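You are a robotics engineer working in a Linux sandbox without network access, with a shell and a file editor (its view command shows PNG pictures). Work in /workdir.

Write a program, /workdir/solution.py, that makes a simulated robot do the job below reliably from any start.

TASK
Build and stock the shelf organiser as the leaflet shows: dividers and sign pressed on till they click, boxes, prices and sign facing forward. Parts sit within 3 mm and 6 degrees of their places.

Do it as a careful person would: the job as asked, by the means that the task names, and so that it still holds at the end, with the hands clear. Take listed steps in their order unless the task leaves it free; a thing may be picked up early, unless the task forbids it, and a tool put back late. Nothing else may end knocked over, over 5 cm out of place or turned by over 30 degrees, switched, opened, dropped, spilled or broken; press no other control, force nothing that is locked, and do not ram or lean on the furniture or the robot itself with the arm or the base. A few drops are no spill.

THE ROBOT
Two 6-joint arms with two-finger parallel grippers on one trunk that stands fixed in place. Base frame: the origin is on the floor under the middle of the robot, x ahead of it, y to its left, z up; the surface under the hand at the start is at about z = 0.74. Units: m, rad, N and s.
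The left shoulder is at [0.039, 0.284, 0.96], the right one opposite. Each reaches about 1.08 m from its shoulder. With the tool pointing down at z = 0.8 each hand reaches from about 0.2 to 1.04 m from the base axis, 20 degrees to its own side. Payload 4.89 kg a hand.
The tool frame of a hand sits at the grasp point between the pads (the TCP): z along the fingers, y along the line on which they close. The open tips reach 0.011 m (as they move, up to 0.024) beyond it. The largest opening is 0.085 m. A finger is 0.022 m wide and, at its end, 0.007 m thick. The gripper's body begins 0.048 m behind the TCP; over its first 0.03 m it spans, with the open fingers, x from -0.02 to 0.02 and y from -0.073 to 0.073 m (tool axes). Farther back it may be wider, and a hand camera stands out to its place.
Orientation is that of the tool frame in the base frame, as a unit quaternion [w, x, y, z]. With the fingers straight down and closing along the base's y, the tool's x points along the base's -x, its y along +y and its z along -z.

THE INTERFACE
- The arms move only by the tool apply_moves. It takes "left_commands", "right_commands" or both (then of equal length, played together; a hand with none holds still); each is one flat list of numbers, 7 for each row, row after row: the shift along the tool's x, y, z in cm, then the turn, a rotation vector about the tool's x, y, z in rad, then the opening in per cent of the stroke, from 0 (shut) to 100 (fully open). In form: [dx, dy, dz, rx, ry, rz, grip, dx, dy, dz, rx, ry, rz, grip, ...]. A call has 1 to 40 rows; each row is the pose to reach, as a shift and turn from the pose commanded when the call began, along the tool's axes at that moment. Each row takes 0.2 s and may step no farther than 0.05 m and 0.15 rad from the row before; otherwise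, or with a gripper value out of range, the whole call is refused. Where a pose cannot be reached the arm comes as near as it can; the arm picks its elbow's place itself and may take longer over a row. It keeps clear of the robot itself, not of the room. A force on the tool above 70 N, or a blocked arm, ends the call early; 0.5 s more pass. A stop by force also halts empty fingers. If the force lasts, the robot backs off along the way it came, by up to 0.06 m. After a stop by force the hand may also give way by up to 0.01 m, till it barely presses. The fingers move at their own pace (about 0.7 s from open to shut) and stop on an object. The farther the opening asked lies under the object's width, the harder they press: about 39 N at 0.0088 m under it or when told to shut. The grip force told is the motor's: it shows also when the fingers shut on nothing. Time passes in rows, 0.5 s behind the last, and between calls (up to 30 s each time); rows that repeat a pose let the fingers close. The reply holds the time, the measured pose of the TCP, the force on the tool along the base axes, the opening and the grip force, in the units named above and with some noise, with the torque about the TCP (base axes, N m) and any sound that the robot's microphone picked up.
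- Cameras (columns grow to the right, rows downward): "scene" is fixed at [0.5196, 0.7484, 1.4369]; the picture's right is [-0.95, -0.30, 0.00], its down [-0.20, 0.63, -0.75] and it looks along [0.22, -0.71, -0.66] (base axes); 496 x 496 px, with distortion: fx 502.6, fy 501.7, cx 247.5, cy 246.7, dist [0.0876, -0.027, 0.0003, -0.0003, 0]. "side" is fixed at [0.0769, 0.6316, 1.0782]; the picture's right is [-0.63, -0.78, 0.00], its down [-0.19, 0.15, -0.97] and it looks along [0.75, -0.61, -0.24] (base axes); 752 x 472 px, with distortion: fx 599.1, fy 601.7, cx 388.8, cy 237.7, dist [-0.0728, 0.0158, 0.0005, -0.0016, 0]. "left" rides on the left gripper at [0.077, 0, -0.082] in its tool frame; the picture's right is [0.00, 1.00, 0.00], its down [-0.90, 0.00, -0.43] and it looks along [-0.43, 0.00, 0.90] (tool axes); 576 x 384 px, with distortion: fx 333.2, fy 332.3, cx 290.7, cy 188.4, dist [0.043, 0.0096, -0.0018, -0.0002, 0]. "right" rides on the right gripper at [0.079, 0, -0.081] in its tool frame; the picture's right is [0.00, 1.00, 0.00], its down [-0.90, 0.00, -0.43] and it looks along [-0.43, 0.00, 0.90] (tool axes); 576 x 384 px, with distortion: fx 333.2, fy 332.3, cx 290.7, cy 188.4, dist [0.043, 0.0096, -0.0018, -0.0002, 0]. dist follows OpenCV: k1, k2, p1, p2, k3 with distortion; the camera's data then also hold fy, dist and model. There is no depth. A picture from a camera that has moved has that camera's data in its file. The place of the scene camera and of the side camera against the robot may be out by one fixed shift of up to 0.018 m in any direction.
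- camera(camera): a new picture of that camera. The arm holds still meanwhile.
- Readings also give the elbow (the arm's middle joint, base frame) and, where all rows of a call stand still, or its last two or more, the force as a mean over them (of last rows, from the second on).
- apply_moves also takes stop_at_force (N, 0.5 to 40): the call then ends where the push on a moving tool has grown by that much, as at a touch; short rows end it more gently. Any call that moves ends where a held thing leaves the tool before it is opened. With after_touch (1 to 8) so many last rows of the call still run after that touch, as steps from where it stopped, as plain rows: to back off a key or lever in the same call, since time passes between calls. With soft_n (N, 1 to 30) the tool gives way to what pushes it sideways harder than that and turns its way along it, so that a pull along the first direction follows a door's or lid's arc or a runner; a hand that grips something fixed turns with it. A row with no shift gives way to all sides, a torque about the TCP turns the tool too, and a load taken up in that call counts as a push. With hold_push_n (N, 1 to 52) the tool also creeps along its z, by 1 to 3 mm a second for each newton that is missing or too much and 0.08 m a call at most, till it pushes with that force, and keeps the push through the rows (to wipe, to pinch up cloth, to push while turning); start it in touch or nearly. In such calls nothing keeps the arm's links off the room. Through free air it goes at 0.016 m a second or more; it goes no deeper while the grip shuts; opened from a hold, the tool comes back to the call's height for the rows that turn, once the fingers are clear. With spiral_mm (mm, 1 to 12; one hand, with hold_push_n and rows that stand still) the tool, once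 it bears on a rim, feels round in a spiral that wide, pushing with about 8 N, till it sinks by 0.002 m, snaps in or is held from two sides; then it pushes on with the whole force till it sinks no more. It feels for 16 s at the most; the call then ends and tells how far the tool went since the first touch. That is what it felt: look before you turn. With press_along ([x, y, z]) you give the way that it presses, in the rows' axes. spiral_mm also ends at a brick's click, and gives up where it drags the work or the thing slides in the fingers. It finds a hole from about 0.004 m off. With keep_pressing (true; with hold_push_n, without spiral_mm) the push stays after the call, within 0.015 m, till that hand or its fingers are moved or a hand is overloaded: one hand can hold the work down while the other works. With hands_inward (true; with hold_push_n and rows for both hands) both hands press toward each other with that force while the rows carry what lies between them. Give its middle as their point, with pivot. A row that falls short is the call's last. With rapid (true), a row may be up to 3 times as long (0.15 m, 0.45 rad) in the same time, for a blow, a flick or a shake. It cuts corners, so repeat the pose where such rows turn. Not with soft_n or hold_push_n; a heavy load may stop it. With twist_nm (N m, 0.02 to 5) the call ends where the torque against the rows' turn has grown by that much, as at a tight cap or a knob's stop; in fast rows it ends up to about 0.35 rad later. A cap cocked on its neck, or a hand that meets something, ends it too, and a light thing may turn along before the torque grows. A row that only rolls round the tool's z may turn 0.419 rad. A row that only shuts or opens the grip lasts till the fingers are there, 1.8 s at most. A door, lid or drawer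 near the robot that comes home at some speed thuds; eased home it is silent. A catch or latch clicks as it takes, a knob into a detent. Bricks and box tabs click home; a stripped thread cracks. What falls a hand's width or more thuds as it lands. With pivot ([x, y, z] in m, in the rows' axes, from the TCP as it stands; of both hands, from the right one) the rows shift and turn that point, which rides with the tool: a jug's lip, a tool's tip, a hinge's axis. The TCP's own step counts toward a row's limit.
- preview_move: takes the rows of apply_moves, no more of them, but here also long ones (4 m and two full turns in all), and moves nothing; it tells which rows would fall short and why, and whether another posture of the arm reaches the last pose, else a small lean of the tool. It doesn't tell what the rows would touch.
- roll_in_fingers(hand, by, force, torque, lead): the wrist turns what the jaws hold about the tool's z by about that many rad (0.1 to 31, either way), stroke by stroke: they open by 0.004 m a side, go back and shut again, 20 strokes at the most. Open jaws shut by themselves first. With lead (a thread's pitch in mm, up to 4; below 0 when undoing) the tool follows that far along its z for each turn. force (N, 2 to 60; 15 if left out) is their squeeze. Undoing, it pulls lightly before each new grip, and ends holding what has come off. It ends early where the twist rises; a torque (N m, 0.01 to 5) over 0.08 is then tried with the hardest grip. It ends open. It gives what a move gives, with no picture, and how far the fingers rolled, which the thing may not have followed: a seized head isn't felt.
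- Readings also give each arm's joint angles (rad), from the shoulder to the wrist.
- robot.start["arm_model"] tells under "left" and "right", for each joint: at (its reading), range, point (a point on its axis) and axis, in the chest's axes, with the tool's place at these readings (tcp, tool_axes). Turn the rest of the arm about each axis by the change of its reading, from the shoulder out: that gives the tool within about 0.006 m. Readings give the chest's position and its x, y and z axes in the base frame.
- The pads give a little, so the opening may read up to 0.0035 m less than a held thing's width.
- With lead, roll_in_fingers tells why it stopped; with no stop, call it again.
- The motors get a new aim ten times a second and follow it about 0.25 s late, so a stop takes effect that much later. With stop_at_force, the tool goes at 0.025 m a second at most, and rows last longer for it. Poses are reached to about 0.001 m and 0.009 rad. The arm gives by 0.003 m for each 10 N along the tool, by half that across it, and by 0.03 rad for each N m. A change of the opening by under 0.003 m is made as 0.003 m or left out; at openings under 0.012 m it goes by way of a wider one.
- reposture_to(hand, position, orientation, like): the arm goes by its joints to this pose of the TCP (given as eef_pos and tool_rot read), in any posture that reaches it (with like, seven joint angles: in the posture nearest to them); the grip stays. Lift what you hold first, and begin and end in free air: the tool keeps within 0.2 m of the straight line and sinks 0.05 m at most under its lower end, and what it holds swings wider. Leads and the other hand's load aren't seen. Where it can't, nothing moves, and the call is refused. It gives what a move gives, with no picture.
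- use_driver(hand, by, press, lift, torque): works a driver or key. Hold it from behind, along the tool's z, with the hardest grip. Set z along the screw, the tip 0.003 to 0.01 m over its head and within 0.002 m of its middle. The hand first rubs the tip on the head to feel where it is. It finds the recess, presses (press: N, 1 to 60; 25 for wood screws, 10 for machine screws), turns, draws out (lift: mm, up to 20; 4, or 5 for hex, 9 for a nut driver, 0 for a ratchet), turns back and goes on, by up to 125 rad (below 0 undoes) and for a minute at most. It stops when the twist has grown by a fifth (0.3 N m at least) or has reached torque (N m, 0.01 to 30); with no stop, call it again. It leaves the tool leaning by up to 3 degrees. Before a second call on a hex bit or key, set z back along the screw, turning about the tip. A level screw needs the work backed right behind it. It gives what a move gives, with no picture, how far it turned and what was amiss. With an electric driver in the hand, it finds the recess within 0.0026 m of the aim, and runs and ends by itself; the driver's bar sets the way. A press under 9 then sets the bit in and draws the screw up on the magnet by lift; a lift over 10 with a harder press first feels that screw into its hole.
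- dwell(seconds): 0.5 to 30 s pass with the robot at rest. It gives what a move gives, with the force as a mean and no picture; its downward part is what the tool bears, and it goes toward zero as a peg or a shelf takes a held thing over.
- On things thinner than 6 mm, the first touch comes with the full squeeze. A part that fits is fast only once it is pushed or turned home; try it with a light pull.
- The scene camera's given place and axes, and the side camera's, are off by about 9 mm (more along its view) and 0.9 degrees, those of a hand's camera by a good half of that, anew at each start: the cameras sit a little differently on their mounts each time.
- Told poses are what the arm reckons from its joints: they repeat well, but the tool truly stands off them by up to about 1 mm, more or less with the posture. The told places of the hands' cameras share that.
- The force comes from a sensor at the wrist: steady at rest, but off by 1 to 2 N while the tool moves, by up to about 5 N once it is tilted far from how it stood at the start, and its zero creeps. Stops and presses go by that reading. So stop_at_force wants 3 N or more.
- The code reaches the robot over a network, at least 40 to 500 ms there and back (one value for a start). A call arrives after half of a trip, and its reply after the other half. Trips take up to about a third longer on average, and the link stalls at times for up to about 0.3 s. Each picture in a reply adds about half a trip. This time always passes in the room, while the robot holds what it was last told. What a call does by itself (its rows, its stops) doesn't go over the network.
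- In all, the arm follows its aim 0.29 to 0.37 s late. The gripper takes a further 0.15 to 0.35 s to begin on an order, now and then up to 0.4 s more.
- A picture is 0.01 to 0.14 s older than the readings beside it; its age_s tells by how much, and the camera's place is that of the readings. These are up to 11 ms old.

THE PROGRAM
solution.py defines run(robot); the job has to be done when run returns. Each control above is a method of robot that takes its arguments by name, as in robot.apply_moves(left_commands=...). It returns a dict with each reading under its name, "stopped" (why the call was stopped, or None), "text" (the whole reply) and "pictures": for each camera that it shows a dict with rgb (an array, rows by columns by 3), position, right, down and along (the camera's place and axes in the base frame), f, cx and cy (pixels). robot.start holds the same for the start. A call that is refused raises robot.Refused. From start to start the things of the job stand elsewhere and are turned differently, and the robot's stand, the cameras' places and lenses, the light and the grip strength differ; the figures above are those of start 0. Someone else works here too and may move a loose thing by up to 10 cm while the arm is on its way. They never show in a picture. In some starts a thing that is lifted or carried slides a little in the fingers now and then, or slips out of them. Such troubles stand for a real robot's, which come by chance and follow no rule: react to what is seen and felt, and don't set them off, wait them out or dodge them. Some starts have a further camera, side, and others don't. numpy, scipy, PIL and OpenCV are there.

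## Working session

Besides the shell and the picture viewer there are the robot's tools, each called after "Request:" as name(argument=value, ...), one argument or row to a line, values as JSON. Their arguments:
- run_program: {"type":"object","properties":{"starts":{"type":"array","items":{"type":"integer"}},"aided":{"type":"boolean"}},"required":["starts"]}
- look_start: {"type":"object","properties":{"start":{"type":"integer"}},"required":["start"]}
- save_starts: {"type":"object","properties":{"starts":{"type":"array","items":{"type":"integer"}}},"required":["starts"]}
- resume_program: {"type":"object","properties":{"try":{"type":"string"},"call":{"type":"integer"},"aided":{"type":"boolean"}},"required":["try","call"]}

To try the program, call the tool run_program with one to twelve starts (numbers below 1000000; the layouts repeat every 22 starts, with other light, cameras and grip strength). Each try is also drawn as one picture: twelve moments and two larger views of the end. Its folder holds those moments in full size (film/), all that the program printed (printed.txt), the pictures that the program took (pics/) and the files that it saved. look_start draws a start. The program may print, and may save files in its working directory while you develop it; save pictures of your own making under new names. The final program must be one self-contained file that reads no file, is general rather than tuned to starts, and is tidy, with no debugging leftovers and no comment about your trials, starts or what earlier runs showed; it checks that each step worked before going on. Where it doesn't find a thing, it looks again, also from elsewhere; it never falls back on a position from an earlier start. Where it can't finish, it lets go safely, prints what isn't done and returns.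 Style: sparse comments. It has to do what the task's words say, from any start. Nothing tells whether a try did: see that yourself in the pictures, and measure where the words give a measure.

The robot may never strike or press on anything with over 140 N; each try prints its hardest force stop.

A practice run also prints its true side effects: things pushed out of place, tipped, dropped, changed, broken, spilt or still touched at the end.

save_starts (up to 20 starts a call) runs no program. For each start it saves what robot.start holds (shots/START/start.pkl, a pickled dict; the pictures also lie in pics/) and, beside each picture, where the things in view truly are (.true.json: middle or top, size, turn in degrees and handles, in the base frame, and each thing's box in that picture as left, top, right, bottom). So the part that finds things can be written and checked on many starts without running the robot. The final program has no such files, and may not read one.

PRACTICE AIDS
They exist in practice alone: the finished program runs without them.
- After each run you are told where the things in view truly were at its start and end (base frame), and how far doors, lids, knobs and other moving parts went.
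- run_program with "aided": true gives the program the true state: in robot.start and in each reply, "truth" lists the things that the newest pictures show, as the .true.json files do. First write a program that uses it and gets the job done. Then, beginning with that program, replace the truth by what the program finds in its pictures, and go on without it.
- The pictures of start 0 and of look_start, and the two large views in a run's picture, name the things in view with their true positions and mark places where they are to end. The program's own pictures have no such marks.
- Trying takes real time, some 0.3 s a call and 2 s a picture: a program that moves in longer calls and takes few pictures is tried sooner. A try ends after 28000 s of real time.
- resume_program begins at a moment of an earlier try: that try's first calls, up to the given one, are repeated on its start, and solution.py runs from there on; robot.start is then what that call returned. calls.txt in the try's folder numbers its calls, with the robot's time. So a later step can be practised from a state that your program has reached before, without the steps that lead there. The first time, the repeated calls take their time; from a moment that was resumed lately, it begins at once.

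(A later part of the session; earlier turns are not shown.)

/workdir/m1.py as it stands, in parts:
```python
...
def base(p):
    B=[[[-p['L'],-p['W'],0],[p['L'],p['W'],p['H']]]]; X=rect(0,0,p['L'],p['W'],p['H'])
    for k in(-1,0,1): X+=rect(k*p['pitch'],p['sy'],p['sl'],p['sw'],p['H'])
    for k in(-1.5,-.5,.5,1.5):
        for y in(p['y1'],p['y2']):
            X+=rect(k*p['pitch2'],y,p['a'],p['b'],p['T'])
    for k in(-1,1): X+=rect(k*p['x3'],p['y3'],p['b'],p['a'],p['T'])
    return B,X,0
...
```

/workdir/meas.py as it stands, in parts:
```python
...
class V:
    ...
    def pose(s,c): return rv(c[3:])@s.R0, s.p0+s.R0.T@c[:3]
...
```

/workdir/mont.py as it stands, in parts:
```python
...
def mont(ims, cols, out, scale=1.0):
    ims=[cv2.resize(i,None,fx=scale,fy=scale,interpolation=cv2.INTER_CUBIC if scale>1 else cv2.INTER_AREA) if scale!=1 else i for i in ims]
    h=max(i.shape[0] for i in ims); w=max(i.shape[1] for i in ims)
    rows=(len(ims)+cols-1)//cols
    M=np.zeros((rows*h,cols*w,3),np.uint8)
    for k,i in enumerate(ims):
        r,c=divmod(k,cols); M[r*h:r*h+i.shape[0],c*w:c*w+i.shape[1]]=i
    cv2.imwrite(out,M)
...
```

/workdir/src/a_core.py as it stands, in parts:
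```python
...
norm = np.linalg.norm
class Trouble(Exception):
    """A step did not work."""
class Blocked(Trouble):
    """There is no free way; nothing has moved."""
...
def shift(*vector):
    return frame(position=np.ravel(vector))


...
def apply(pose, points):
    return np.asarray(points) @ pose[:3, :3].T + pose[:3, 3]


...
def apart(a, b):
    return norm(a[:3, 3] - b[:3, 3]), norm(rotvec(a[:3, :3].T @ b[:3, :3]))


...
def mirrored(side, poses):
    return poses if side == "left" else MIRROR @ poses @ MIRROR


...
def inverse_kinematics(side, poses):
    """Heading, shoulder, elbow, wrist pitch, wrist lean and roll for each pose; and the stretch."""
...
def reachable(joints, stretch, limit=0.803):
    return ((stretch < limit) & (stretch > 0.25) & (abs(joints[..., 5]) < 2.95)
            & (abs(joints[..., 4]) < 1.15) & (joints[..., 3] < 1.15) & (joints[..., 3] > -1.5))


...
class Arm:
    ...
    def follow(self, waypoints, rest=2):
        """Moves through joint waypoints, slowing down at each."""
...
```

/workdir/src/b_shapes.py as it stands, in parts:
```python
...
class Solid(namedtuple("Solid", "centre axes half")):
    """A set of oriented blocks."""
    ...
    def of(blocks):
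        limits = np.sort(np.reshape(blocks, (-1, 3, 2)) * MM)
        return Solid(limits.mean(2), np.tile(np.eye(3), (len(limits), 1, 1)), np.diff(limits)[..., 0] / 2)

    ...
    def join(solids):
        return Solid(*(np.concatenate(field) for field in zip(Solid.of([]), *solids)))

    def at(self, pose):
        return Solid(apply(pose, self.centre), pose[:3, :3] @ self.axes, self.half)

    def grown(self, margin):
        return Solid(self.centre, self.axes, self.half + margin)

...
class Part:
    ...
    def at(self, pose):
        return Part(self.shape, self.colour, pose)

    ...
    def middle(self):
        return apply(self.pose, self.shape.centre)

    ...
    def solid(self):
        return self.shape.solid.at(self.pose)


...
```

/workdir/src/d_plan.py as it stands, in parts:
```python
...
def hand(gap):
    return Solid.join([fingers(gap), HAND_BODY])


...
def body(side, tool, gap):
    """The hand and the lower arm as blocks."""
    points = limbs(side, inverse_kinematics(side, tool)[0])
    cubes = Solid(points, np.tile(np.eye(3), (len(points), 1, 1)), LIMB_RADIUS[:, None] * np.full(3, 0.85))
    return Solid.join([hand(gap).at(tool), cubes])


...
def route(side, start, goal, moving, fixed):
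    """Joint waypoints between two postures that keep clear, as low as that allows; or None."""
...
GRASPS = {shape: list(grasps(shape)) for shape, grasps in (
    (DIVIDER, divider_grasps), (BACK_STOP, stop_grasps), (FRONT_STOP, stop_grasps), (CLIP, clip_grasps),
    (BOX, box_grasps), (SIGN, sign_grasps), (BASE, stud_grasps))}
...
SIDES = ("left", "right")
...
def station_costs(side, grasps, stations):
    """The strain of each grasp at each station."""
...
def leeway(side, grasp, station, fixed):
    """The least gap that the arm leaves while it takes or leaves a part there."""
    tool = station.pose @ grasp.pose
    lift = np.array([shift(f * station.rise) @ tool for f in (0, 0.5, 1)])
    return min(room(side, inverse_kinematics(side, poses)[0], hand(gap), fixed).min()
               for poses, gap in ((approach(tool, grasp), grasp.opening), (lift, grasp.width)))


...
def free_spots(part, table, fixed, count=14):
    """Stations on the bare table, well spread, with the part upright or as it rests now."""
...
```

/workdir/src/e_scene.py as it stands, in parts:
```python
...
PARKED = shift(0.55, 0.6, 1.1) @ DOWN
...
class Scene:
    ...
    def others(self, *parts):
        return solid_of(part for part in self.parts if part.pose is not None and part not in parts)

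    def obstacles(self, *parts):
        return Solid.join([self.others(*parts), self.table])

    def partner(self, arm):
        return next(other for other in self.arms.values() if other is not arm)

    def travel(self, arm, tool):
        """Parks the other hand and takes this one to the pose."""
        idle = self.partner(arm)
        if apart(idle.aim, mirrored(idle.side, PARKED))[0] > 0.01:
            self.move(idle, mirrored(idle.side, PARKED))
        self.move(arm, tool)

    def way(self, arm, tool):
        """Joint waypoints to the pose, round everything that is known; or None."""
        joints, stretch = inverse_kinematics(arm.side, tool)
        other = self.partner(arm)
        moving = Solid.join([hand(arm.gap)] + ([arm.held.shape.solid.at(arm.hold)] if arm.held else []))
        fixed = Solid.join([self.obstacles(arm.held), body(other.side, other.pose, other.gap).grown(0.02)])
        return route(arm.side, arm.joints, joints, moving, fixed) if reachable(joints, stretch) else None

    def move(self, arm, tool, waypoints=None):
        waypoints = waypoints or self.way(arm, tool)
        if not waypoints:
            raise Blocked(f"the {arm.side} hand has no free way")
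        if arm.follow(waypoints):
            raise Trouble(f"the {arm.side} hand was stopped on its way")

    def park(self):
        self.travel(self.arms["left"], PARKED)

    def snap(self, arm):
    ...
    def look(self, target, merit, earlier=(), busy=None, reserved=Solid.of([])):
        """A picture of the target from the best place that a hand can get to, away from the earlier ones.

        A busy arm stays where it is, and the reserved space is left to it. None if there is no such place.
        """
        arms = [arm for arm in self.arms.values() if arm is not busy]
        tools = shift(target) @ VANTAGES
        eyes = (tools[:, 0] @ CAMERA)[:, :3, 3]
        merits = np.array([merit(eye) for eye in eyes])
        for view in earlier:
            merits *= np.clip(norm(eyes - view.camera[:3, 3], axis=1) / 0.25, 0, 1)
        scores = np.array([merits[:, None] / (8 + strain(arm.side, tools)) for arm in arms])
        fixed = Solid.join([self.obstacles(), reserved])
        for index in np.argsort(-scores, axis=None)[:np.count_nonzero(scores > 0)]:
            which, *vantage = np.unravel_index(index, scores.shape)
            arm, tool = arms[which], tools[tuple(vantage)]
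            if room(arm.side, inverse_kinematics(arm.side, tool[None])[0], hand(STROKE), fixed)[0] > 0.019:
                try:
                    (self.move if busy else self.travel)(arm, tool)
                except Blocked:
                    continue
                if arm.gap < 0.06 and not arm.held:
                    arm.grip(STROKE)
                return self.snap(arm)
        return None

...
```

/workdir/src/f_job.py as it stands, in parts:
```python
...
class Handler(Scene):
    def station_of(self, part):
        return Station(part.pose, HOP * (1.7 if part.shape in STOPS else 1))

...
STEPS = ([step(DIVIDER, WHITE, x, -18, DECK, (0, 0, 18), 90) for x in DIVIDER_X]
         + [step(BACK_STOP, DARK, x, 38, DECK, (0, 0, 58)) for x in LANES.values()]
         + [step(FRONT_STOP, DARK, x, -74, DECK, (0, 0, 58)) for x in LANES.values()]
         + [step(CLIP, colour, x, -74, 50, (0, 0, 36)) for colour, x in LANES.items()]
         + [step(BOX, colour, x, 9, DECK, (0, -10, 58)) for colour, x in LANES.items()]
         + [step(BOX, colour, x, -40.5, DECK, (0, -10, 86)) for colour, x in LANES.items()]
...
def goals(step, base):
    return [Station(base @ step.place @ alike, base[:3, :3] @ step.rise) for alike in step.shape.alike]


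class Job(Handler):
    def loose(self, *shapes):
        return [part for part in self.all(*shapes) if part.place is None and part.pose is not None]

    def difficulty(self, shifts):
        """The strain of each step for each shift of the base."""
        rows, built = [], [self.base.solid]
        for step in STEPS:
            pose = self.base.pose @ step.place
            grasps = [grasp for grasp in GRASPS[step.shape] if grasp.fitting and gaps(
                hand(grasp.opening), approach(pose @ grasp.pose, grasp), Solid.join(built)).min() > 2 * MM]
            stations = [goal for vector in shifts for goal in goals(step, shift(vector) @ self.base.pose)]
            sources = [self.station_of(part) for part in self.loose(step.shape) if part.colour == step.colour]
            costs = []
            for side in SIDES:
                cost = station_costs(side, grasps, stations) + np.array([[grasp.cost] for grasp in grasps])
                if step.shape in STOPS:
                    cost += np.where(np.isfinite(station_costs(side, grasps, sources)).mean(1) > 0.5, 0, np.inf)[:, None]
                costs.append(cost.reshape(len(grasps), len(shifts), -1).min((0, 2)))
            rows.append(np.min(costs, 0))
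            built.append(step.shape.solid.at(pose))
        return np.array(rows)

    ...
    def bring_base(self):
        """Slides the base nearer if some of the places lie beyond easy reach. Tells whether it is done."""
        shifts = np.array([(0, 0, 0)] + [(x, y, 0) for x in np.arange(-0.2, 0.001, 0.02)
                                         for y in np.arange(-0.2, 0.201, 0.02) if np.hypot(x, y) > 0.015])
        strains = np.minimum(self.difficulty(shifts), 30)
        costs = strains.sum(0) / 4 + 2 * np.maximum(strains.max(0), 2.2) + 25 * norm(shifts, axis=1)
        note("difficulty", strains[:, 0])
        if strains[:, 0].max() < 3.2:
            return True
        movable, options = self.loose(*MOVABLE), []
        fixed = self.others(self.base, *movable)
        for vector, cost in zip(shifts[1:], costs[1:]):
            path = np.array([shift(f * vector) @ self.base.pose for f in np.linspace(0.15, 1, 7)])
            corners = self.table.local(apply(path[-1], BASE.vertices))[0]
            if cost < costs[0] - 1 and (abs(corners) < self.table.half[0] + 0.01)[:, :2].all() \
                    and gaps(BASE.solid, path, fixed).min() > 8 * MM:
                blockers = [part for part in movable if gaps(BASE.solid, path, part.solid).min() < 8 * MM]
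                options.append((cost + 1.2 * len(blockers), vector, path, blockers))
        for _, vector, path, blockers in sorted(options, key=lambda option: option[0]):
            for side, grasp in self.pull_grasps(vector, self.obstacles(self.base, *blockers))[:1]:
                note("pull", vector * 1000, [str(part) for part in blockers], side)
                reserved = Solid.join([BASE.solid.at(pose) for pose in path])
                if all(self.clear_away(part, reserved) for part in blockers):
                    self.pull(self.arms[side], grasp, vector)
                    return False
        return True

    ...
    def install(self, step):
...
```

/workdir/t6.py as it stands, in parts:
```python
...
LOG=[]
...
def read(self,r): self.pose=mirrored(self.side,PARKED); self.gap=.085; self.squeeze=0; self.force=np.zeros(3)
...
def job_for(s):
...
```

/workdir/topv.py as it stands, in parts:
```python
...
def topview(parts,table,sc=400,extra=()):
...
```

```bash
        """Puts a part that is in the way elsewhere; tells whether that could be done."""
        spots = free_spots(part, self.table, Solid.join([self.others(part), reserved]))
        legs = spots and plan(part.shape, self.station_of(part), [], spots, self.obstacles(part), False)
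        if legs:
            note("leg", part, legs)
            side, grasp, station = legs[0]
            self.carry(self.arms[side], part, grasp, station, False)
        return bool(legs)

    def legs_for(self, part, step, ignored=()):
        spots = [] if part.shape in STOPS else free_spots(part, self.table, self.others(part))
        return plan(part.shape, self.station_of(part), spots, goals(step, self.base.pose),
                    self.obstacles(part, *ignored), True, self.shunned)

    def choose(self, step):
        """A part for the step and the legs of its way; clears away what keeps the hand from it."""
        parts = sorted((part for part in self.loose(step.shape) if part.colour == step.colour),
                       key=lambda part: norm(part.middle - self.base.middle))
        for part in parts:
            legs = self.legs_for(part, step)
            if legs:
                return part, legs
        for part in parts:
            movable = [other for other in self.loose(*MOVABLE) if other is not part]
            legs = self.legs_for(part, step, movable) or []
            stations = [self.station_of(part)] + [leg.station for leg in legs]
            uses = [(leg.side, leg.grasp, station) for k, leg in enumerate(legs) for station in stations[k:k + 2]]
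            reserved = Solid.join([body(side, station.pose @ grasp.pose, grasp.opening) for side, grasp, station in uses])
            if any(self.clear_away(other, reserved) for other in movable
                   if any(leeway(*use, other.solid) < 2 * MM for use in uses)):
                return part, None
        raise Blocked(f"no {step.shape.name} can be brought to its place")

    def carry(self, arm, part, grasp, station, final):
        """One leg; after trouble the hand is emptied and the part looked for."""
        source = self.station_of(part)
        try:
            self.take(arm, part, grasp)
            (self.mount if final else self.set_down)(arm, grasp, station)
        except Trouble as trouble:
            print(f"{trouble}; trying again")
            self.shunned.append((arm.side, grasp))
            if arm.held and not isinstance(trouble, Lost):
                self.set_down(arm, grasp, source)
            else:
                arm.held = None
                self.find(part)

    def install(self, step):
        self.shunned = []
        for _ in range(10):
            part, legs = self.choose(step)
            if legs:
                note("leg", part, legs)
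                side, grasp, station = legs[0]
                self.carry(self.arms[side], part, grasp, station, len(legs) == 1)
                if part.place is not None:
                    return


def run(robot):
    job = Job(robot)
    job.shunned = []
    job.survey()
    for _ in range(3):
        if job.bring_base():
            break
    for step in STEPS:
        job.install(step)
    job.park()
EOF
python3 - <<'EOF'
p='/workdir/src/z_dev.py'; s=open(p).read()
a=s.index("    if len(a) > 1 and isinstance(a[1], View)"); b=s.index("    elif tag == 'leg'")
s=s[:a]+'''    if tag in ('seen', 'hold', 'base', 'done'):
        part, views, ref = a[:3]; axes = a[3] if a[3] is not None else ref
        views = views if isinstance(views, list) else [views]; c = shift(part.shape.centre)
        print(head, *[f"v{v.n}" for v in views], delta(part.pose @ c, ref @ c, axes) if tag != 'base' else a[-1].round(1),
              *[f"{x:.2f}" for x in a[4:] if isinstance(x, float)])
        for v in views: DEV['views'][v.n].setdefault('fits', []).append((tag, part.shape.name, part.colour, part.pose, ref, v.told))
'''+s[b:]
a=s.index("            extra = {k: v"); b=s.index("            return r")
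s=s[:a]+'''            if r.get('heard') or (r['stopped'] and 'changed by as much' not in r['stopped']): print(f"[{DEV['calls']}]   !!", r.get('heard'), (r['stopped'] or '')[:200])
'''+s[b:]
s=s.replace("        Scene.survey = lambda self: load_state(self, RESUME)","        Scene.survey = lambda self: load_state(self, RESUME); Job.bring_base = lambda self: True")
s=s.replace("RESUME = None\n","""_survey = Scene.survey
def survey(self):
    _survey(self); pickle.dump(dump_state(self), open('survey.pkl', 'wb'))
Scene.survey = survey
RESUME = None
""")
s=s.replace("    except BaseException: print(traceback.format_exc()[-1500:])","    except BaseException: print(traceback.format_exc()[-900:])")
s=s.replace("    t0 = time.process_time()\n","    t0 = time.process_time(); import sys; out = sys.stdout; sys.stdout = open('log.txt', 'w', buffering=1)\n")
s=s.replace("    pickle.dump(DEV['views'], open('views.pkl', 'wb'))","    pickle.dump(DEV['views'], open('views.pkl', 'wb')); sys.stdout = out\n    print(''.join([l for l in open('log.txt') if not l.startswith(('[', '===', ' '))][-8:])[-700:])")
open(p,'w').write(s)
p='/workdir/dv.py'; s=open(p).read()
s=s.replace("w.fits=[(tag,Part(SH[n],c,pose),ref) for tag,n,c,pose,ref in v.get('fits',[])]","w.fits=[(f[0],Part(SH[f[1]],f[2],f[3]),f[4]) for f in v.get('fits',[])]; w.tolds=[f[-1] for f in v.get('fits',[])]")
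s=s.replace("o=Outline(p,v,solid_of([q for q in parts if q is not p]) if others is None else others)","o=Outline(p,v,solid_of(parts) if others is None else others)")
s=s.replace("from mont import mont","def note(*a): pass\nfrom mont import mont")
open(p,'w').write(s)
p='/workdir/sv.py'; s=open(p).read()
s=s.replace("for tag,p,ref in w.fits:\n","for (tag,p,ref),told in {f[0][0]:f for f in zip(w.fits,w.tolds)}.values():\n        w.told=told\n").replace("Outline(q,w,o)","Outline(q,w,Solid.join([o,q.solid]))")
open(p,'w').write(s)
EOF
cat > t6.py <<'EOF'
"""kinematic dry run of the planning on surveyed layouts"""
from dv import *
import dv,os,traceback
G=vars(dv)
LOG=[]
def nt(tag,*a):
    if tag=='leg': LOG.append(a[0].shape.name[:2]+':'+a[1][0].side[0]+f"{np.degrees(np.arccos(min(1,-(a[1][0].station.pose@a[1][0].grasp.pose)[2,2]))):.0f}")
    if tag=='pull': LOG.append(f'PULL{a[0].round()[:2]}{a[1]}')
    if tag=='difficulty': LOG.append(f'D{a[0].max():.1f}/{a[0].sum():.0f}')
G['note']=nt
def play(self,poses,rest=0,**o):
    self.aim=self.pose=poses[-1]; self.gap=self.opening if self.opening>0 else self.want; self.rows=getattr(self,'rows',0)+len(poses)+rest+3.5
    if self.held: self.held.pose=self.pose@self.hold
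    if 'hold_push_n' in o: self.heard='snap'
    if 'stop_at_force' in o and self.held: return None
Arm.play=play
def read(self,r): self.pose=mirrored(self.side,PARKED); self.gap=.085; self.squeeze=0; self.force=np.zeros(3)
Arm.read=read
_c=Handler.close_on
def close_on(self,arm,part,grasp):
    arm.want=grasp.width; _c(self,arm,part,grasp._replace(width=grasp.width+(.004 if part.shape is BOX else 0)) if 0 else grasp)
Handler.close_on=close_on
_g=Arm.grip
def grip(self,o):
    _g(self,o)
    if hasattr(self,'want') and abs(o-self.want+.004)<1e-6: self.gap=self.want
Arm.grip=grip
Scene.snap=lambda self,arm:types.SimpleNamespace(camera=arm.pose@CAMERA,arm=arm,told=np.eye(4))
Handler.confirm=lambda *a:True
Handler.inspect_hold=lambda *a:1
Scene.sight_base=lambda self,*a:self.base.pose
Handler.verify=lambda *a:True
Scene.find=lambda self,p:LOG.append('find')
_sv=Handler.side_view
def sv(self,arm,tools):
    v=_sv(self,arm,tools)
    if v is None: LOG.append('(nosv)')
    else:
        s=v.camera[:3,3]-arm.held.middle; c=abs(s@arm.pose[:3,1])/norm(s)
        if c<.4: LOG.append(f'(sv{c:.1f})')
    return v
Handler.side_view=sv
def job_for(s):
    job=Job(types.SimpleNamespace(start=None)); job.shunned=[]
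    if os.path.exists(f'tmp/survey{s}.pkl'):
        st=pickle.load(open(f'tmp/survey{s}.pkl','rb')); job.parts=[Part(SH[n],c,p) for n,c,p,_ in st['parts']]; job.table=Solid(*st['table'])
    else:
        cal,P,tb=pickle.load(open(f'tmp/parts{s}.pkl','rb')); job.parts=[Part(SH[n],c,p) for n,c,p in P]; job.table=Solid(*tb)
        if s==10: job.parts.pop(1)
        rack=job.all(RACK)[0]; k=1 if rack.pose[1,0]<0 else -1
        for sl in SLOTS: job.parts.append(Part(BACK_STOP if sl[0,3]*k>0 else FRONT_STOP,DARK,rack.pose@sl))
    job.base=job.parts[0]; return job
if __name__=='__main__':
  for s in eval(sys.argv[1]):
    job=job_for(s); LOG.clear(); t0=time.time()
    try:
        for _ in range(3):
            if job.bring_base(): break
        for st in STEPS:
            try: job.install(st)
            except Trouble as e: LOG.append(f'FAIL({e})')
        job.park()
    except Exception: traceback.print_exc()
    print(s,f'cpu {time.time()-t0:.0f} sim {sum(a.rows for a in job.arms.values())*.2:.0f}',' '.join(LOG))
EOF
timeout 570 python3 t6.py 'range(11)'
```

```text
the right hand has no free way; trying again
the right hand has no free way; trying again
the right hand has no free way; trying again
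the right hand has no free way; trying again
the right hand has no free way; trying again
the right hand has no free way; trying again
the right hand has no free way; trying again
the right hand has no free way; trying again
the right hand has no free way; trying again
the right hand has no free way; trying again
0 cpu 9 sim 888 D30.0/129 PULL[-20. -20.][] find D2.3/13 FAIL(no divider can be brought to its place) di:l0 di:l0 di:l60 di:l30 di:l60 di:l15 di:l60 di:l0 ba:l30 ba:l15 ba:l0 FAIL(no front stop can be brought to its place) FAIL(no front stop can be brought to its place) fr:l30 pr:r0 pr:r0 pr:r0 pr:r0 pr:r0 pr:r0 pr:r0 pr:r0 pr:r0 pr:r0 pr:r15 pr:l45 pr:l30 bo:r0 bo:r15 bo:r15 FAIL(no box can be brought to its place) bo:r0 bo:r15 bo:r0 bo:l15 si:r40 si:r0
1 cpu 6 sim 856 D0.6/2 di:l0 di:l60 di:l0 di:l60 di:l0 di:l0 di:l60 di:l15 ba:l0 ba:l0 ba:l0 fr:l0 fr:l0 fr:l0 pr:r0 pr:r15 pr:r0 pr:l0 bo:l45 bo:r15 bo:l15 bo:r0 si:l55 bo:r45 bo:r0 bo:r15 si:l0
the right hand has no free way; trying again
the right hand has no free way; trying again
the right hand has no free way; trying again
the right hand has no free way; trying again
the right hand has no free way; trying again
the right hand has no free way; trying again
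the right hand has no free way; trying again
the right hand has no free way; trying again
the right hand has no free way; trying again
the right hand has no free way; trying again
the right hand has no free way; trying again
the right hand has no free way; trying again
the right hand has no free way; trying again
the right hand has no free way; trying again
the right hand has no free way; trying again
the right hand has no free way; trying again
the right hand has no free way; trying again
the right hand has no free way; trying again
the right hand has no free way; trying again
the right hand has no free way; trying again
2 cpu 13 sim 886 D1.8/4 di:l30 di:r60 di:l60 di:l60 di:l0 di:l0 di:l60 di:l0 di:r0 ba:l0 ba:l15 ba:l30 fr:l0 fr:l0 find fr:l0 find fr:l15 find fr:l15 find fr:l15 find fr:l15 find fr:l30 find fr:l30 find fr:l30 find fr:l30 find fr:l0 find fr:l0 find fr:l15 find fr:l15 find fr:l15 find fr:l15 find fr:l30 find fr:l30 find fr:l30 find fr:l30 find pr:r45 pr:l15 pr:l0 pr:r0 bo:r30 bo:r15 bo:l15 bo:r30 bo:r0 bo:r15 bo:r0 bo:r0 si:r40 si:l45
the right hand has no free way; trying again
the right hand has no free way; trying again
the right hand has no free way; trying again
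the right hand has no free way; trying again
the right hand has no free way; trying again
the right hand has no free way; trying again
the right hand has no free way; trying again
the right hand has no free way; trying again
the right hand has no free way; trying again
the right hand has no free way; trying again
the right hand has no free way; trying again
the right hand has no free way; trying again
the right hand has no free way; trying again
the right hand has no free way; trying again
the right hand has no free way; trying again
the right hand has no free way; trying again
the right hand has no free way; trying again
the right hand has no free way; trying again
the right hand has no free way; trying again
the right hand has no free way; trying again
the right hand has no free way; trying again
the right hand has no free way; trying again
the right hand has no free way; trying again
the right hand has no free way; trying again
the right hand has no free way; trying again
the right hand has no free way; trying again
the right hand has no free way; trying again
the right hand has no free way; trying again
the right hand has no free way; trying again
the right hand has no free way; trying again
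the right hand has no free way; trying again
the right hand has no free way; trying again
the right hand has no free way; trying again
the right hand has no free way; trying again
the right hand has no free way; trying again
the right hand has no free way; trying again
the right hand has no free way; trying again
the right hand has no free way; trying again
the right hand has no free way; trying again
the right hand has no free way; trying again
the right hand has no free way; trying again
the right hand has no free way; trying again
the right hand has no free way; trying again
the right hand has no free way; trying again
the right hand has no free way; trying again
the right hand has no free way; trying again
the right hand has no free way; trying again
the right hand has no free way; trying again
the right hand has no free way; trying again
the right hand has no free way; trying again
3 cpu 21 sim 691 D1.7/4 di:l60 di:l60 di:l45 di:l0 di:l0 di:l15 di:l60 di:l0 di:l0 ba:l0 ba:l15 find ba:l15 find ba:l15 find ba:l15 find ba:l0 find ba:l0 find ba:l30 find ba:l30 find ba:l30 find ba:l30 find ba:l15 find ba:l15 find ba:l15 find ba:l15 find ba:l30 find ba:l30 find ba:l30 find ba:l30 find ba:l15 find ba:l15 find fr:l0 find fr:l0 find fr:l15 find fr:l15 find fr:l15 find fr:l15 find fr:l30 find fr:l30 find fr:l30 find fr:l30 find fr:l0 find fr:l0 find fr:l15 find fr:l15 find fr:l15 find fr:l15 find fr:l30 find fr:l30 find fr:l30 find fr:l30 find fr:l0 find fr:l0 find fr:l15 find fr:l15 find fr:l15 find fr:l15 find fr:l30 find fr:l30 find fr:l30 find fr:l30 find pr:r30 pr:l0 pr:r0 bo:l15 bo:r30 bo:l15 bo:l0 bo:r15 bo:r0 si:r40 si:l45
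4 cpu 5 sim 843 D30.0/35 PULL[-20.  -0.][] find D2.0/6 di:l45 di:l15 di:l0 di:l60 di:l15 di:l60 di:l45 di:l15 di:l0 FAIL(no back stop can be brought to its place) ba:r30 ba:r45 fr:l0 fr:l0 fr:l0 pr:r15 pr:l15 pr:r15 bo:l0 pr:l15 bo:l15 bo:l15 bo:r15 bo:r0 bo:l15 bo:r15 bo:r0 si:r45
5 cpu 6 sim 952 D2.0/4 di:l15 di:l45 di:l15 di:l60 di:l0 di:l60 di:l0 di:l15 di:l60 di:l0 ba:l15 ba:l0 ba:l0 fr:l0 fr:l0 fr:l0 pr:l0 pr:l15 pr:r15 bo:r15 bo:l30 bo:l45 bo:l0 bo:r0 bo:r0 bo:l30 si:r30 bo:r30 bo:l0 bo:r15 si:r15
6 cpu 5 sim 818 D30.0/98 PULL[-80.  40.][] find D0.5/2 di:l0 di:l60 di:l15 di:l60 di:l0 di:l60 di:l0 di:l15 ba:l0 ba:l0 ba:l0 fr:l0 fr:l0 fr:l15 pr:r15 pr:r0 pr:l15 bo:r0 bo:r30 bo:r30 bo:r0 FAIL(no box can be brought to its place) bo:r0 bo:l15 si:r40 si:r15
the right hand has no free way; trying again
the right hand has no free way; trying again
the right hand has no free way; trying again
the right hand has no free way; trying again
the right hand has no free way; trying again
the right hand has no free way; trying again
the right hand has no free way; trying again
the right hand has no free way; trying again
the right hand has no free way; trying again
the right hand has no free way; trying again
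the right hand has no free way; trying again
the right hand has no free way; trying again
the right hand has no free way; trying again
the right hand has no free way; trying again
the right hand has no free way; trying again
the right hand has no free way; trying again
the right hand has no free way; trying again
the right hand has no free way; trying again
the right hand has no free way; trying again
the right hand has no free way; trying again
the right hand has no free way; trying again
the right hand has no free way; trying again
the right hand has no free way; trying again
the right hand has no free way; trying again
the right hand has no free way; trying again
the right hand has no free way; trying again
the right hand has no free way; trying again
the right hand has no free way; trying again
the right hand has no free way; trying again
the right hand has no free way; trying again
the right hand has no free way; trying again
the right hand has no free way; trying again
the right hand has no free way; trying again
the right hand has no free way; trying again
the right hand has no free way; trying again
the right hand has no free way; trying again
the right hand has no free way; trying again
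the right hand has no free way; trying again
the right hand has no free way; trying again
the right hand has no free way; trying again
the right hand has no free way; trying again
the right hand has no free way; trying again
the right hand has no free way; trying again
the right hand has no free way; trying again
the right hand has no free way; trying again
the right hand has no free way; trying again
the right hand has no free way; trying again
the right hand has no free way; trying again
the right hand has no free way; trying again
the right hand has no free way; trying again
the right hand has no free way; trying again
the right hand has no free way; trying again
the right hand has no free way; trying again
the right hand has no free way; trying again
7 cpu 23 sim 693 D0.9/2 di:l0 di:l60 di:l30 di:r15 di:r30 di:l0 di:l60 di:l0 di:l60 di:l0 ba:l0 ba:l0 find ba:l0 find ba:l15 find ba:l15 find ba:l15 find ba:l15 find ba:l30 find ba:l30 find ba:l30 find ba:l30 find ba:l15 find ba:l15 find ba:l15 find ba:l15 find ba:l0 find ba:l0 find ba:l30 find ba:l30 find ba:l30 find ba:l30 find fr:l0 find fr:l0 find fr:l15 find fr:l15 find fr:l15 find fr:l15 find fr:l30 find fr:l30 find fr:l30 find fr:l30 find fr:l0 find fr:l0 find fr:l15 find fr:l15 find fr:l15 find fr:l15 find fr:l30 find fr:l30 find fr:l30 find fr:l30 find fr:l0 find fr:l0 find fr:l15 find fr:l15 find fr:l15 find fr:l15 find fr:l30 find fr:l30 find fr:l30 find fr:l30 find pr:l0 find pr:l0 find pr:l15 find pr:l15 find pr:r15 pr:r0 pr:l15 bo:l30 bo:l15 bo:l45 bo:r15 bo:r15 bo:r0 si:r40 si:l30
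8 cpu 7 sim 979 D30.0/67 PULL[-80.  20.][] find D1.7/4 di:l0 di:r45 di:r45 di:l60 di:l0 di:l60 di:l0 di:l60 di:l0 ba:l15 ba:l0 ba:l0 fr:l15 fr:l0 fr:l0 pr:r0 pr:l15 pr:l0 bo:r0 pr:r0 bo:r30 bo:r0 bo:r0 bo:r0 bo:l30 bo:r15 si:r40 bo:r45 bo:r0 si:r0
the right hand has no free way; trying again
the right hand has no free way; trying again
the right hand has no free way; trying again
the right hand has no free way; trying again
the right hand has no free way; trying again
the right hand has no free way; trying again
the right hand has no free way; trying again
9 cpu 10 sim 875 D30.0/36 PULL[-20.  -0.][] find D1.9/7 di:l60 di:l45 di:l60 di:r0 di:l60 di:r15 bo:r0 FAIL(no divider can be brought to its place) ba:l0 ba:r15 ba:r30 fr:l15 fr:l30 bo:r0 fr:r30 pr:r15 pr:r15 find pr:r30 find pr:r30 find pr:r45 find pr:r45 find pr:r30 find pr:r45 pr:r0 pr:r0 pr:r0 pr:r15 bo:r0 bo:r0 bo:r15 bo:r0 bo:r0 FAIL(no box can be brought to its place) si:r40 si:r15
the right hand has no free way; trying again
the right hand has no free way; trying again
the right hand has no free way; trying again
the right hand has no free way; trying again
the right hand has no free way; trying again
the right hand has no free way; trying again
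the right hand has no free way; trying again
the right hand has no free way; trying again
the right hand has no free way; trying again
the right hand has no free way; trying again
the right hand has no free way; trying again
the right hand has no free way; trying again
the right hand has no free way; trying again
the right hand has no free way; trying again
the right hand has no free way; trying again
the right hand has no free way; trying again
the right hand has no free way; trying again
the right hand has no free way; trying again
the right hand has no free way; trying again
the right hand has no free way; trying again
the right hand has no free way; trying again
the right hand has no free way; trying again
the right hand has no free way; trying again
the right hand has no free way; trying again
the right hand has no free way; trying again
the right hand has no free way; trying again
the right hand has no free way; trying again
the right hand has no free way; trying again
the right hand has no free way; trying again
the right hand has no free way; trying again
the right hand has no free way; trying again
the right hand has no free way; trying again
the right hand has no free way; trying again
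the right hand has no free way; trying again
the right hand has no free way; trying again
the right hand has no free way; trying again
the right hand has no free way; trying again
the right hand has no free way; trying again
the right hand has no free way; trying again
the right hand has no free way; trying again
the right hand has no free way; trying again
the right hand has no free way; trying again
the right hand has no free way; trying again
the right hand has no free way; trying again
the right hand has no free way; trying again
the right hand has no free way; trying again
the right hand has no free way; trying again
the right hand has no free way; trying again
the right hand has no free way; trying again
the right hand has no free way; trying again
10 cpu 20 sim 817 D0.9/2 di:l60 di:l15 di:l0 di:l60 di:l0 di:l15 di:l60 di:l0 di:l60 di:l0 di:l15 ba:l0 ba:l0 find ba:l0 find ba:l15 find ba:l15 find ba:l15 find ba:l15 find ba:l30 find ba:l30 find ba:l30 find ba:l30 find ba:l15 find ba:l15 find ba:l15 find ba:l15 find ba:l30 find ba:l30 find ba:l30 find ba:l30 find ba:l15 find ba:l15 find fr:l0 find fr:l0 find fr:l15 find fr:l15 find fr:l15 find fr:l15 find fr:l30 find fr:l30 find fr:l30 find fr:l30 find fr:l0 find fr:l0 find fr:l15 find fr:l15 find fr:l15 find fr:l15 find fr:l30 find fr:l30 find fr:l30 find fr:l30 find fr:l0 find fr:l0 find fr:l15 find fr:l15 find fr:l15 find fr:l15 find fr:l30 find fr:l30 find fr:l30 find fr:l30 find pr:r15 pr:r15 pr:r15 pr:r15 pr:r0 bo:r30 bo:l45 bo:l0 bo:l15 bo:r30 bo:l15 bo:r15 bo:r0 si:r0 si:l30
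```

```bash
cd /workdir && python3 - <<'EOF'
p='src/e_scene.py'; s=open(p).read()
def rep(a,b):
    global s
    assert s.count(a)==1,(s.count(a),a)
    s=s.replace(a,b)
a=s.index('    def travel(self'); b=s.index('    def park(self')
s=s[:a]+'''    def travel(self, arm, tool):
        """Parks the other hand and takes this one to the pose."""
        idle = self.partner(arm)
        parked = mirrored(idle.side, PARKED)
        if apart(idle.aim, parked)[0] > 0.01:
            try:
                self.move(idle, parked)
            except Blocked:
                self.move(arm, mirrored(arm.side, PARKED))
                self.move(idle, parked)
        self.move(arm, tool)

    def move(self, arm, tool, reserved=Solid.of([])):
        """Takes the hand to the pose, round everything that is known."""
        joints, stretch = inverse_kinematics(arm.side, tool)
        other = self.partner(arm)
        moving = Solid.join([hand(arm.gap)] + ([arm.held.shape.solid.at(arm.hold)] if arm.held else []))
        fixed = Solid.join([self.obstacles(arm.held), body(other.side, other.pose, other.gap).grown(0.02), reserved])
        waypoints = reachable(joints, stretch) and route(arm.side, arm.joints, joints, moving, fixed)
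        if not waypoints:
            raise Blocked(f"the {arm.side} hand has no free way")
        if arm.follow(waypoints):
            raise Trouble(f"the {arm.side} hand was stopped on its way")

'''+s[b:]
rep('''                    (self.move if busy else self.travel)(arm, tool)
''','''                    self.move(arm, tool, reserved) if busy else self.travel(arm, tool)
''')
open(p,'w').write(s)
p='src/f_job.py'; s=open(p).read()
rep("+ 25 * norm(shifts, axis=1)","+ 10 * norm(shifts, axis=1)")
rep("stations = [goal for vector in shifts for goal in goals(step, shift(vector) @ self.base.pose)]","stations = [goal for vector in shifts for goal in goals(step, shift(vector + 0.01 * X) @ self.base.pose)]")
open(p,'w').write(s)
s=open('t6.py').read()
s=s.replace("G['note']=nt","G['note']=nt\nG['print']=lambda m:LOG.append('!'+m[4:30])")
s=s.replace("    print(s,f'cpu","    __builtins__.print(s,f'cpu").replace("' '.join(LOG))","' '.join(LOG)[:700])")
s=s.replace("except Trouble as e: LOG.append(f'FAIL({e})')","except Trouble as e:\n                LOG.append(f'FAIL{[x is st for x in STEPS].index(True)}')\n                if 'stop' in sys.argv: raise SystemError")
open('t6.py','w').write(s)
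EOF
timeout 570 python3 t6.py 'range(11)'
```

```text
0 cpu 9 sim 963 D30.0/187 PULL[-40. -40.]['teal price clip'] pr:r15 find D1.9/10 FAIL0 di:l0 di:l0 di:l60 di:l30 di:l60 di:l15 di:l60 di:l0 ba:l30 ba:l15 ba:l0 fr:r30 fr:l45 fr:l30 pr:r0 !right hand has no free way pr:r0 !right hand has no free way pr:r0 !right hand has no free way pr:r0 !right hand has no free way pr:r0 !right hand has no free way pr:r0 !right hand has no free way pr:r0 !right hand has no free way pr:r0 !right hand has no free way pr:r0 !right hand has no free way pr:r0 !right hand has no free way pr:r0 pr:r30 pr:l30 bo:r0 bo:r0 bo:r15 FAIL16 bo:r0 bo:r15 bo:r15 si:r40 si:r0
1 cpu 9 sim 850 D0.7/2 di:l0 di:l60 di:l0 di:l60 di:l0 di:l0 di:l60 di:l15 ba:l0 ba:l0 ba:l0 fr:l0 fr:l0 fr:l0 pr:r0 pr:r15 pr:r0 pr:l0 bo:l45 bo:r15 bo:l15 bo:r0 si:l55 bo:r45 bo:r0 bo:r15 si:l0
2 cpu 7 sim 966 D2.2/5 di:l30 di:r60 di:l60 di:l60 di:l0 di:l0 di:l60 di:l0 di:r0 ba:l0 ba:l15 ba:l30 fr:l0 fr:l0 fr:l0 pr:r45 pr:l15 pr:l0 pr:r0 bo:r30 bo:r15 bo:l15 bo:r30 bo:r0 bo:r15 bo:r0 bo:r0 si:r40 si:l45
3 cpu 8 sim 896 D2.0/5 di:l60 di:l60 di:l45 di:l0 di:l0 di:l15 di:l60 di:l0 di:l0 ba:l0 ba:l15 ba:l30 fr:l0 fr:l0 fr:l0 pr:r30 pr:l0 pr:l0 pr:r0 bo:l15 bo:r30 bo:r15 bo:l0 bo:r15 bo:r0 si:r40 si:l45
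4 cpu 5 sim 833 D30.0/36 PULL[-40. -20.][] find D1.5/5 di:l60 di:l0 di:l0 di:l60 di:l0 di:l60 di:l45 di:l0 di:l0 FAIL4 ba:r30 ba:r45 fr:l0 fr:l0 fr:l30 pr:r15 pr:r15 bo:l0 pr:r15 pr:r0 bo:l15 bo:l15 bo:r0 bo:r45 bo:r15 bo:r0 si:r45
5 cpu 13 sim 967 D30.0/32 PULL[-40.  -0.][] find D0.7/2 di:l15 di:l15 di:l60 di:l0 di:l60 di:l0 di:l15 di:l60 di:l0 ba:l15 ba:l0 ba:l0 fr:l0 fr:l0 fr:l0 pr:l0 pr:l15 pr:r15 bo:r15 bo:l15 bo:l45 bo:l0 bo:r0 bo:r0 bo:l15 si:r30 bo:r30 bo:l0 bo:r15 si:r15
6 cpu 8 sim 797 D30.0/155 PULL[-120.   20.][] find D0.2/1 di:l60 di:l0 di:l15 di:l60 di:l0 di:l60 di:l0 di:l15 ba:l0 ba:l0 ba:l0 fr:l0 fr:l0 fr:l15 pr:r15 pr:r0 pr:r15 bo:r0 bo:r0 bo:r15 bo:r0 FAIL17 bo:r0 bo:l15 si:r40 si:r15
7 cpu 9 sim 950 D1.2/3 di:l0 di:l60 di:l30 di:r15 di:r30 di:l0 di:l60 di:l0 di:l60 di:l0 ba:l0 ba:l0 ba:l15 fr:l0 fr:l0 fr:l0 pr:l0 pr:r0 pr:r15 pr:l0 bo:l30 bo:l15 bo:l45 bo:r15 bo:r15 bo:r0 si:r40 si:l30
8 cpu 10 sim 954 D30.0/68 PULL[-120.   20.][] find D0.9/2 di:l0 di:l60 di:l15 di:l60 di:l0 di:l60 di:l0 di:l60 di:l0 ba:l15 ba:l0 ba:l0 fr:l0 fr:l0 fr:l0 pr:r15 pr:r30 pr:l0 bo:r0 pr:r0 bo:r15 bo:r0 bo:r0 bo:r0 bo:l15 bo:r0 si:r40 bo:r45 bo:r0 si:r0
9 cpu 13 sim 898 D30.0/37 PULL[-40. -20.][] find D1.4/5 bo:r0 di:l60 di:l0 di:l60 di:r0 di:l60 di:r0 FAIL3 ba:l0 ba:r15 ba:r15 fr:l15 fr:l30 bo:r0 fr:r30 pr:r15 !right hand has no free way pr:r15 !right hand has no free way find pr:r30 !right hand has no free way find pr:r30 !right hand has no free way find pr:r45 !right hand has no free way find pr:r45 !right hand has no free way find pr:r30 !right hand has no free way find pr:r45 pr:r0 pr:r0 pr:r0 pr:r0 bo:r0 bo:r0 bo:r15 bo:r0 bo:r0 bo:r15 si:r40 si:r15
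10 cpu 7 sim 1008 D1.2/3 di:l60 di:l15 di:l0 di:l60 di:l0 di:l15 di:l60 di:l0 di:l60 di:l0 di:l15 ba:l0 ba:l0 ba:l15 fr:l0 fr:l0 fr:l0 pr:r15 pr:r15 pr:r15 pr:r15 pr:r0 bo:r30 bo:l45 bo:l0 bo:r15 bo:r30 bo:l15 bo:r15 bo:r0 si:r0 si:l30
```

```bash
cd /workdir && cat > t7.py <<'EOF'
from t6 import *
from topv import topview
pr=__builtins__.print
def gd(g): return 'xyz'[abs(g.pose[:3,1]).argmax()]+f"{g.width*1e3:.0f}{(-g.pose[:3,2]).round(1).tolist()}{'+' if g.pose[:3,1].sum()>0 else '-'}"
ims=[]
for s,n in eval(sys.argv[1]):
    job=job_for(s)
    for _ in range(3):
        if job.bring_base(): break
    for st in STEPS[:n]:
        try: job.install(st)
        except Trouble: pass
    st=STEPS[n]; pr('layout',s,'step',n,'base',job.base.middle.round(3))
    part=[p for p in job.loose(st.shape) if p.colour==st.colour][0]; gs=GRASPS[st.shape]; fx=job.obstacles(part)
    for name,stations in(('start',[job.station_of(part)]),('goal',goals(st,job.base.pose)[:1])):
        for side in SIDES:
            c=station_costs(side,gs,stations)[:,0]
            pr(' ',name,stations[0].pose[:2,3].round(2),side,[f"{gd(g)}:{leeway(side,g,stations[0],fx)*1e3:.0f}" for g,k in zip(gs,c) if np.isfinite(k) and (g.fitting or name=='start')][:7])
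    sp=free_spots(part,job.table,job.others(part))
    pr('  spots',sorted({tuple(apply(x.pose,part.shape.centre)[:2].round(2).tolist()) for x in sp}))
    ims.append(topview(job.parts,job.table,340))
mont(ims,2,'tmp/a.png')
EOF
python3 t7.py '[(0,0),(0,16),(4,4),(6,17),(9,3)]'
```

```text
layout 0 step 0 base [ 0.837 -0.072  0.746]
  start [0.91 0.27] left ['x14[-0.0, 1.0, -0.3]+:13', 'x14[-0.0, 1.0, -0.3]-:13', 'x14[-0.0, 0.9, -0.5]+:13', 'x14[-0.0, 0.9, -0.5]-:13', 'x14[-0.0, 0.7, -0.7]+:-26', 'x14[-0.0, 0.7, -0.7]-:-7', 'x14[-0.0, 0.5, -0.9]+:-61']
  start [0.91 0.27] right []
  goal [ 0.87 -0.2 ] left []
  goal [ 0.87 -0.2 ] right ['y4[-0.0, -0.0, 1.0]-:16', 'y4[0.3, -0.0, 1.0]-:16', 'y4[0.5, -0.0, 0.9]-:-3', 'y4[0.7, -0.0, 0.7]-:-17']
  spots [(0.9, 0.36), (0.9, 0.52)]
layout 0 step 16 base [ 0.837 -0.072  0.746]
  start [ 1.04 -0.03] left []
  start [ 1.04 -0.03] right []
  goal [ 0.88 -0.15] left ['x54[-0.0, 0.9, 0.5]+:-13', 'x54[-0.0, 0.9, 0.5]-:-13', 'y44[0.9, -0.0, 0.5]+:-18', 'y44[0.9, -0.0, 0.5]-:-18']
  goal [ 0.88 -0.15] right ['x54[-0.0, 0.3, 1.0]+:3', 'x54[-0.0, 0.5, 0.9]+:-3', 'x54[-0.0, 0.7, 0.7]+:-7', 'x54[-0.0, 0.9, 0.5]+:-13', 'y44[-0.3, -0.0, 1.0]+:-18', 'y44[-0.3, -0.0, 1.0]-:-18', 'y44[-0.5, -0.0, 0.9]+:-19']
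  spots [(0.66, -0.44), (0.66, -0.2), (0.66, -0.1), (0.66, 0.0), (0.68, -0.34), (0.68, 0.48), (0.76, -0.4), (0.76, 0.54), (0.78, 0.44), (0.84, -0.34), (0.9, -0.62), (0.9, -0.42), (0.9, 0.24), (0.9, 0.34)]
layout 4 step 4 base [0.858 0.023 0.746]
  start [0.68 0.3 ] left ['y5[-0.0, -0.0, 1.0]+:11', 'y5[-0.0, -0.0, 1.0]-:11', 'y5[0.3, -0.0, 1.0]+:8', 'y5[0.3, -0.0, 1.0]-:8', 'y5[-0.3, -0.0, 1.0]+:8', 'y5[-0.3, -0.0, 1.0]-:8', 'y5[0.5, -0.0, 0.9]+:2']
  start [0.68 0.3 ] right ['y5[0.5, -0.0, 0.9]+:2', 'y5[0.5, -0.0, 0.9]-:2', 'y5[0.7, -0.0, 0.7]+:-2', 'y5[0.7, -0.0, 0.7]-:-13', 'y5[0.9, -0.0, 0.5]+:-47', 'y5[0.9, -0.0, 0.5]-:-50']
  goal [0.93 0.08] left []
  goal [0.93 0.08] right ['y5[0.7, -0.0, 0.7]+:20', 'y5[0.7, -0.0, 0.7]-:13']
  spots [(0.66, -0.4), (0.7, 0.6), (0.74, 0.16), (0.78, 0.52), (0.8, 0.62), (0.86, -0.52), (0.86, -0.34), (0.88, 0.56), (0.9, 0.3), (0.9, 0.4)]
layout 6 step 17 base [0.759 0.067 0.746]
  start [ 1.03 -0.15] left []
  start [ 1.03 -0.15] right ['x54[-0.0, -0.5, 0.9]-:-5', 'x54[-0.0, -0.7, 0.7]-:-24', 'x54[-0.0, -0.9, 0.5]-:-35', 'x54[-0.0, -0.9, 0.3]-:-35', 'x54[-0.0, -0.9, 0.5]-:-27']
  goal [0.77 0.03] left ['x54[-0.0, -0.0, 1.0]+:6', 'x54[-0.0, -0.0, 1.0]-:6', 'x54[-0.0, 0.3, 1.0]+:3', 'x54[-0.0, 0.3, 1.0]-:3', 'x54[-0.0, 0.5, 0.9]+:-3', 'x54[-0.0, 0.5, 0.9]-:-3', 'x54[-0.0, 0.7, 0.7]+:-7']
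  goal [0.77 0.03] right ['x54[-0.0, -0.0, 1.0]+:6', 'x54[-0.0, -0.0, 1.0]-:6', 'x54[-0.0, -0.3, 1.0]+:3', 'x54[-0.0, -0.3, 1.0]-:3', 'x54[-0.0, 0.3, 1.0]+:3', 'x54[-0.0, 0.3, 1.0]-:3', 'x54[-0.0, -0.5, 0.9]+:2']
  spots [(0.68, -0.52), (0.68, -0.42), (0.7, -0.32), (0.7, -0.2), (0.7, 0.54), (0.78, -0.26), (0.8, -0.16), (0.8, 0.54), (0.84, -0.34), (0.86, 0.62), (0.88, -0.08), (0.9, -0.52), (0.9, 0.28), (0.9, 0.52)]
layout 9 step 3 base [ 0.84  -0.13   0.746]
  start [1.01 0.28] left ['x14[-0.0, 0.7, 0.7]+:13', 'x14[-0.0, 0.7, 0.7]-:13', 'x14[-0.0, 0.5, 0.9]+:13', 'x14[-0.0, 0.5, 0.9]-:-23', 'x14[-0.0, 1.0, 0.3]+:13', 'x14[-0.0, 1.0, 0.3]-:13', 'x14[-0.0, 0.9, 0.5]+:13']
  start [1.01 0.28] right []
  goal [ 0.96 -0.17] left []
  goal [ 0.96 -0.17] right ['y4[-0.5, -0.0, 0.9]+:-13', 'y4[-0.5, -0.0, 0.9]-:-13', 'y4[-0.7, -0.0, 0.7]+:-39', 'y4[-0.7, -0.0, 0.7]-:-39']
  spots [(0.7, -0.6), (0.7, 0.08), (0.7, 0.5), (0.8, 0.08), (0.8, 0.5), (0.9, 0.1), (0.9, 0.2), (0.9, 0.3), (0.9, 0.48)]
```

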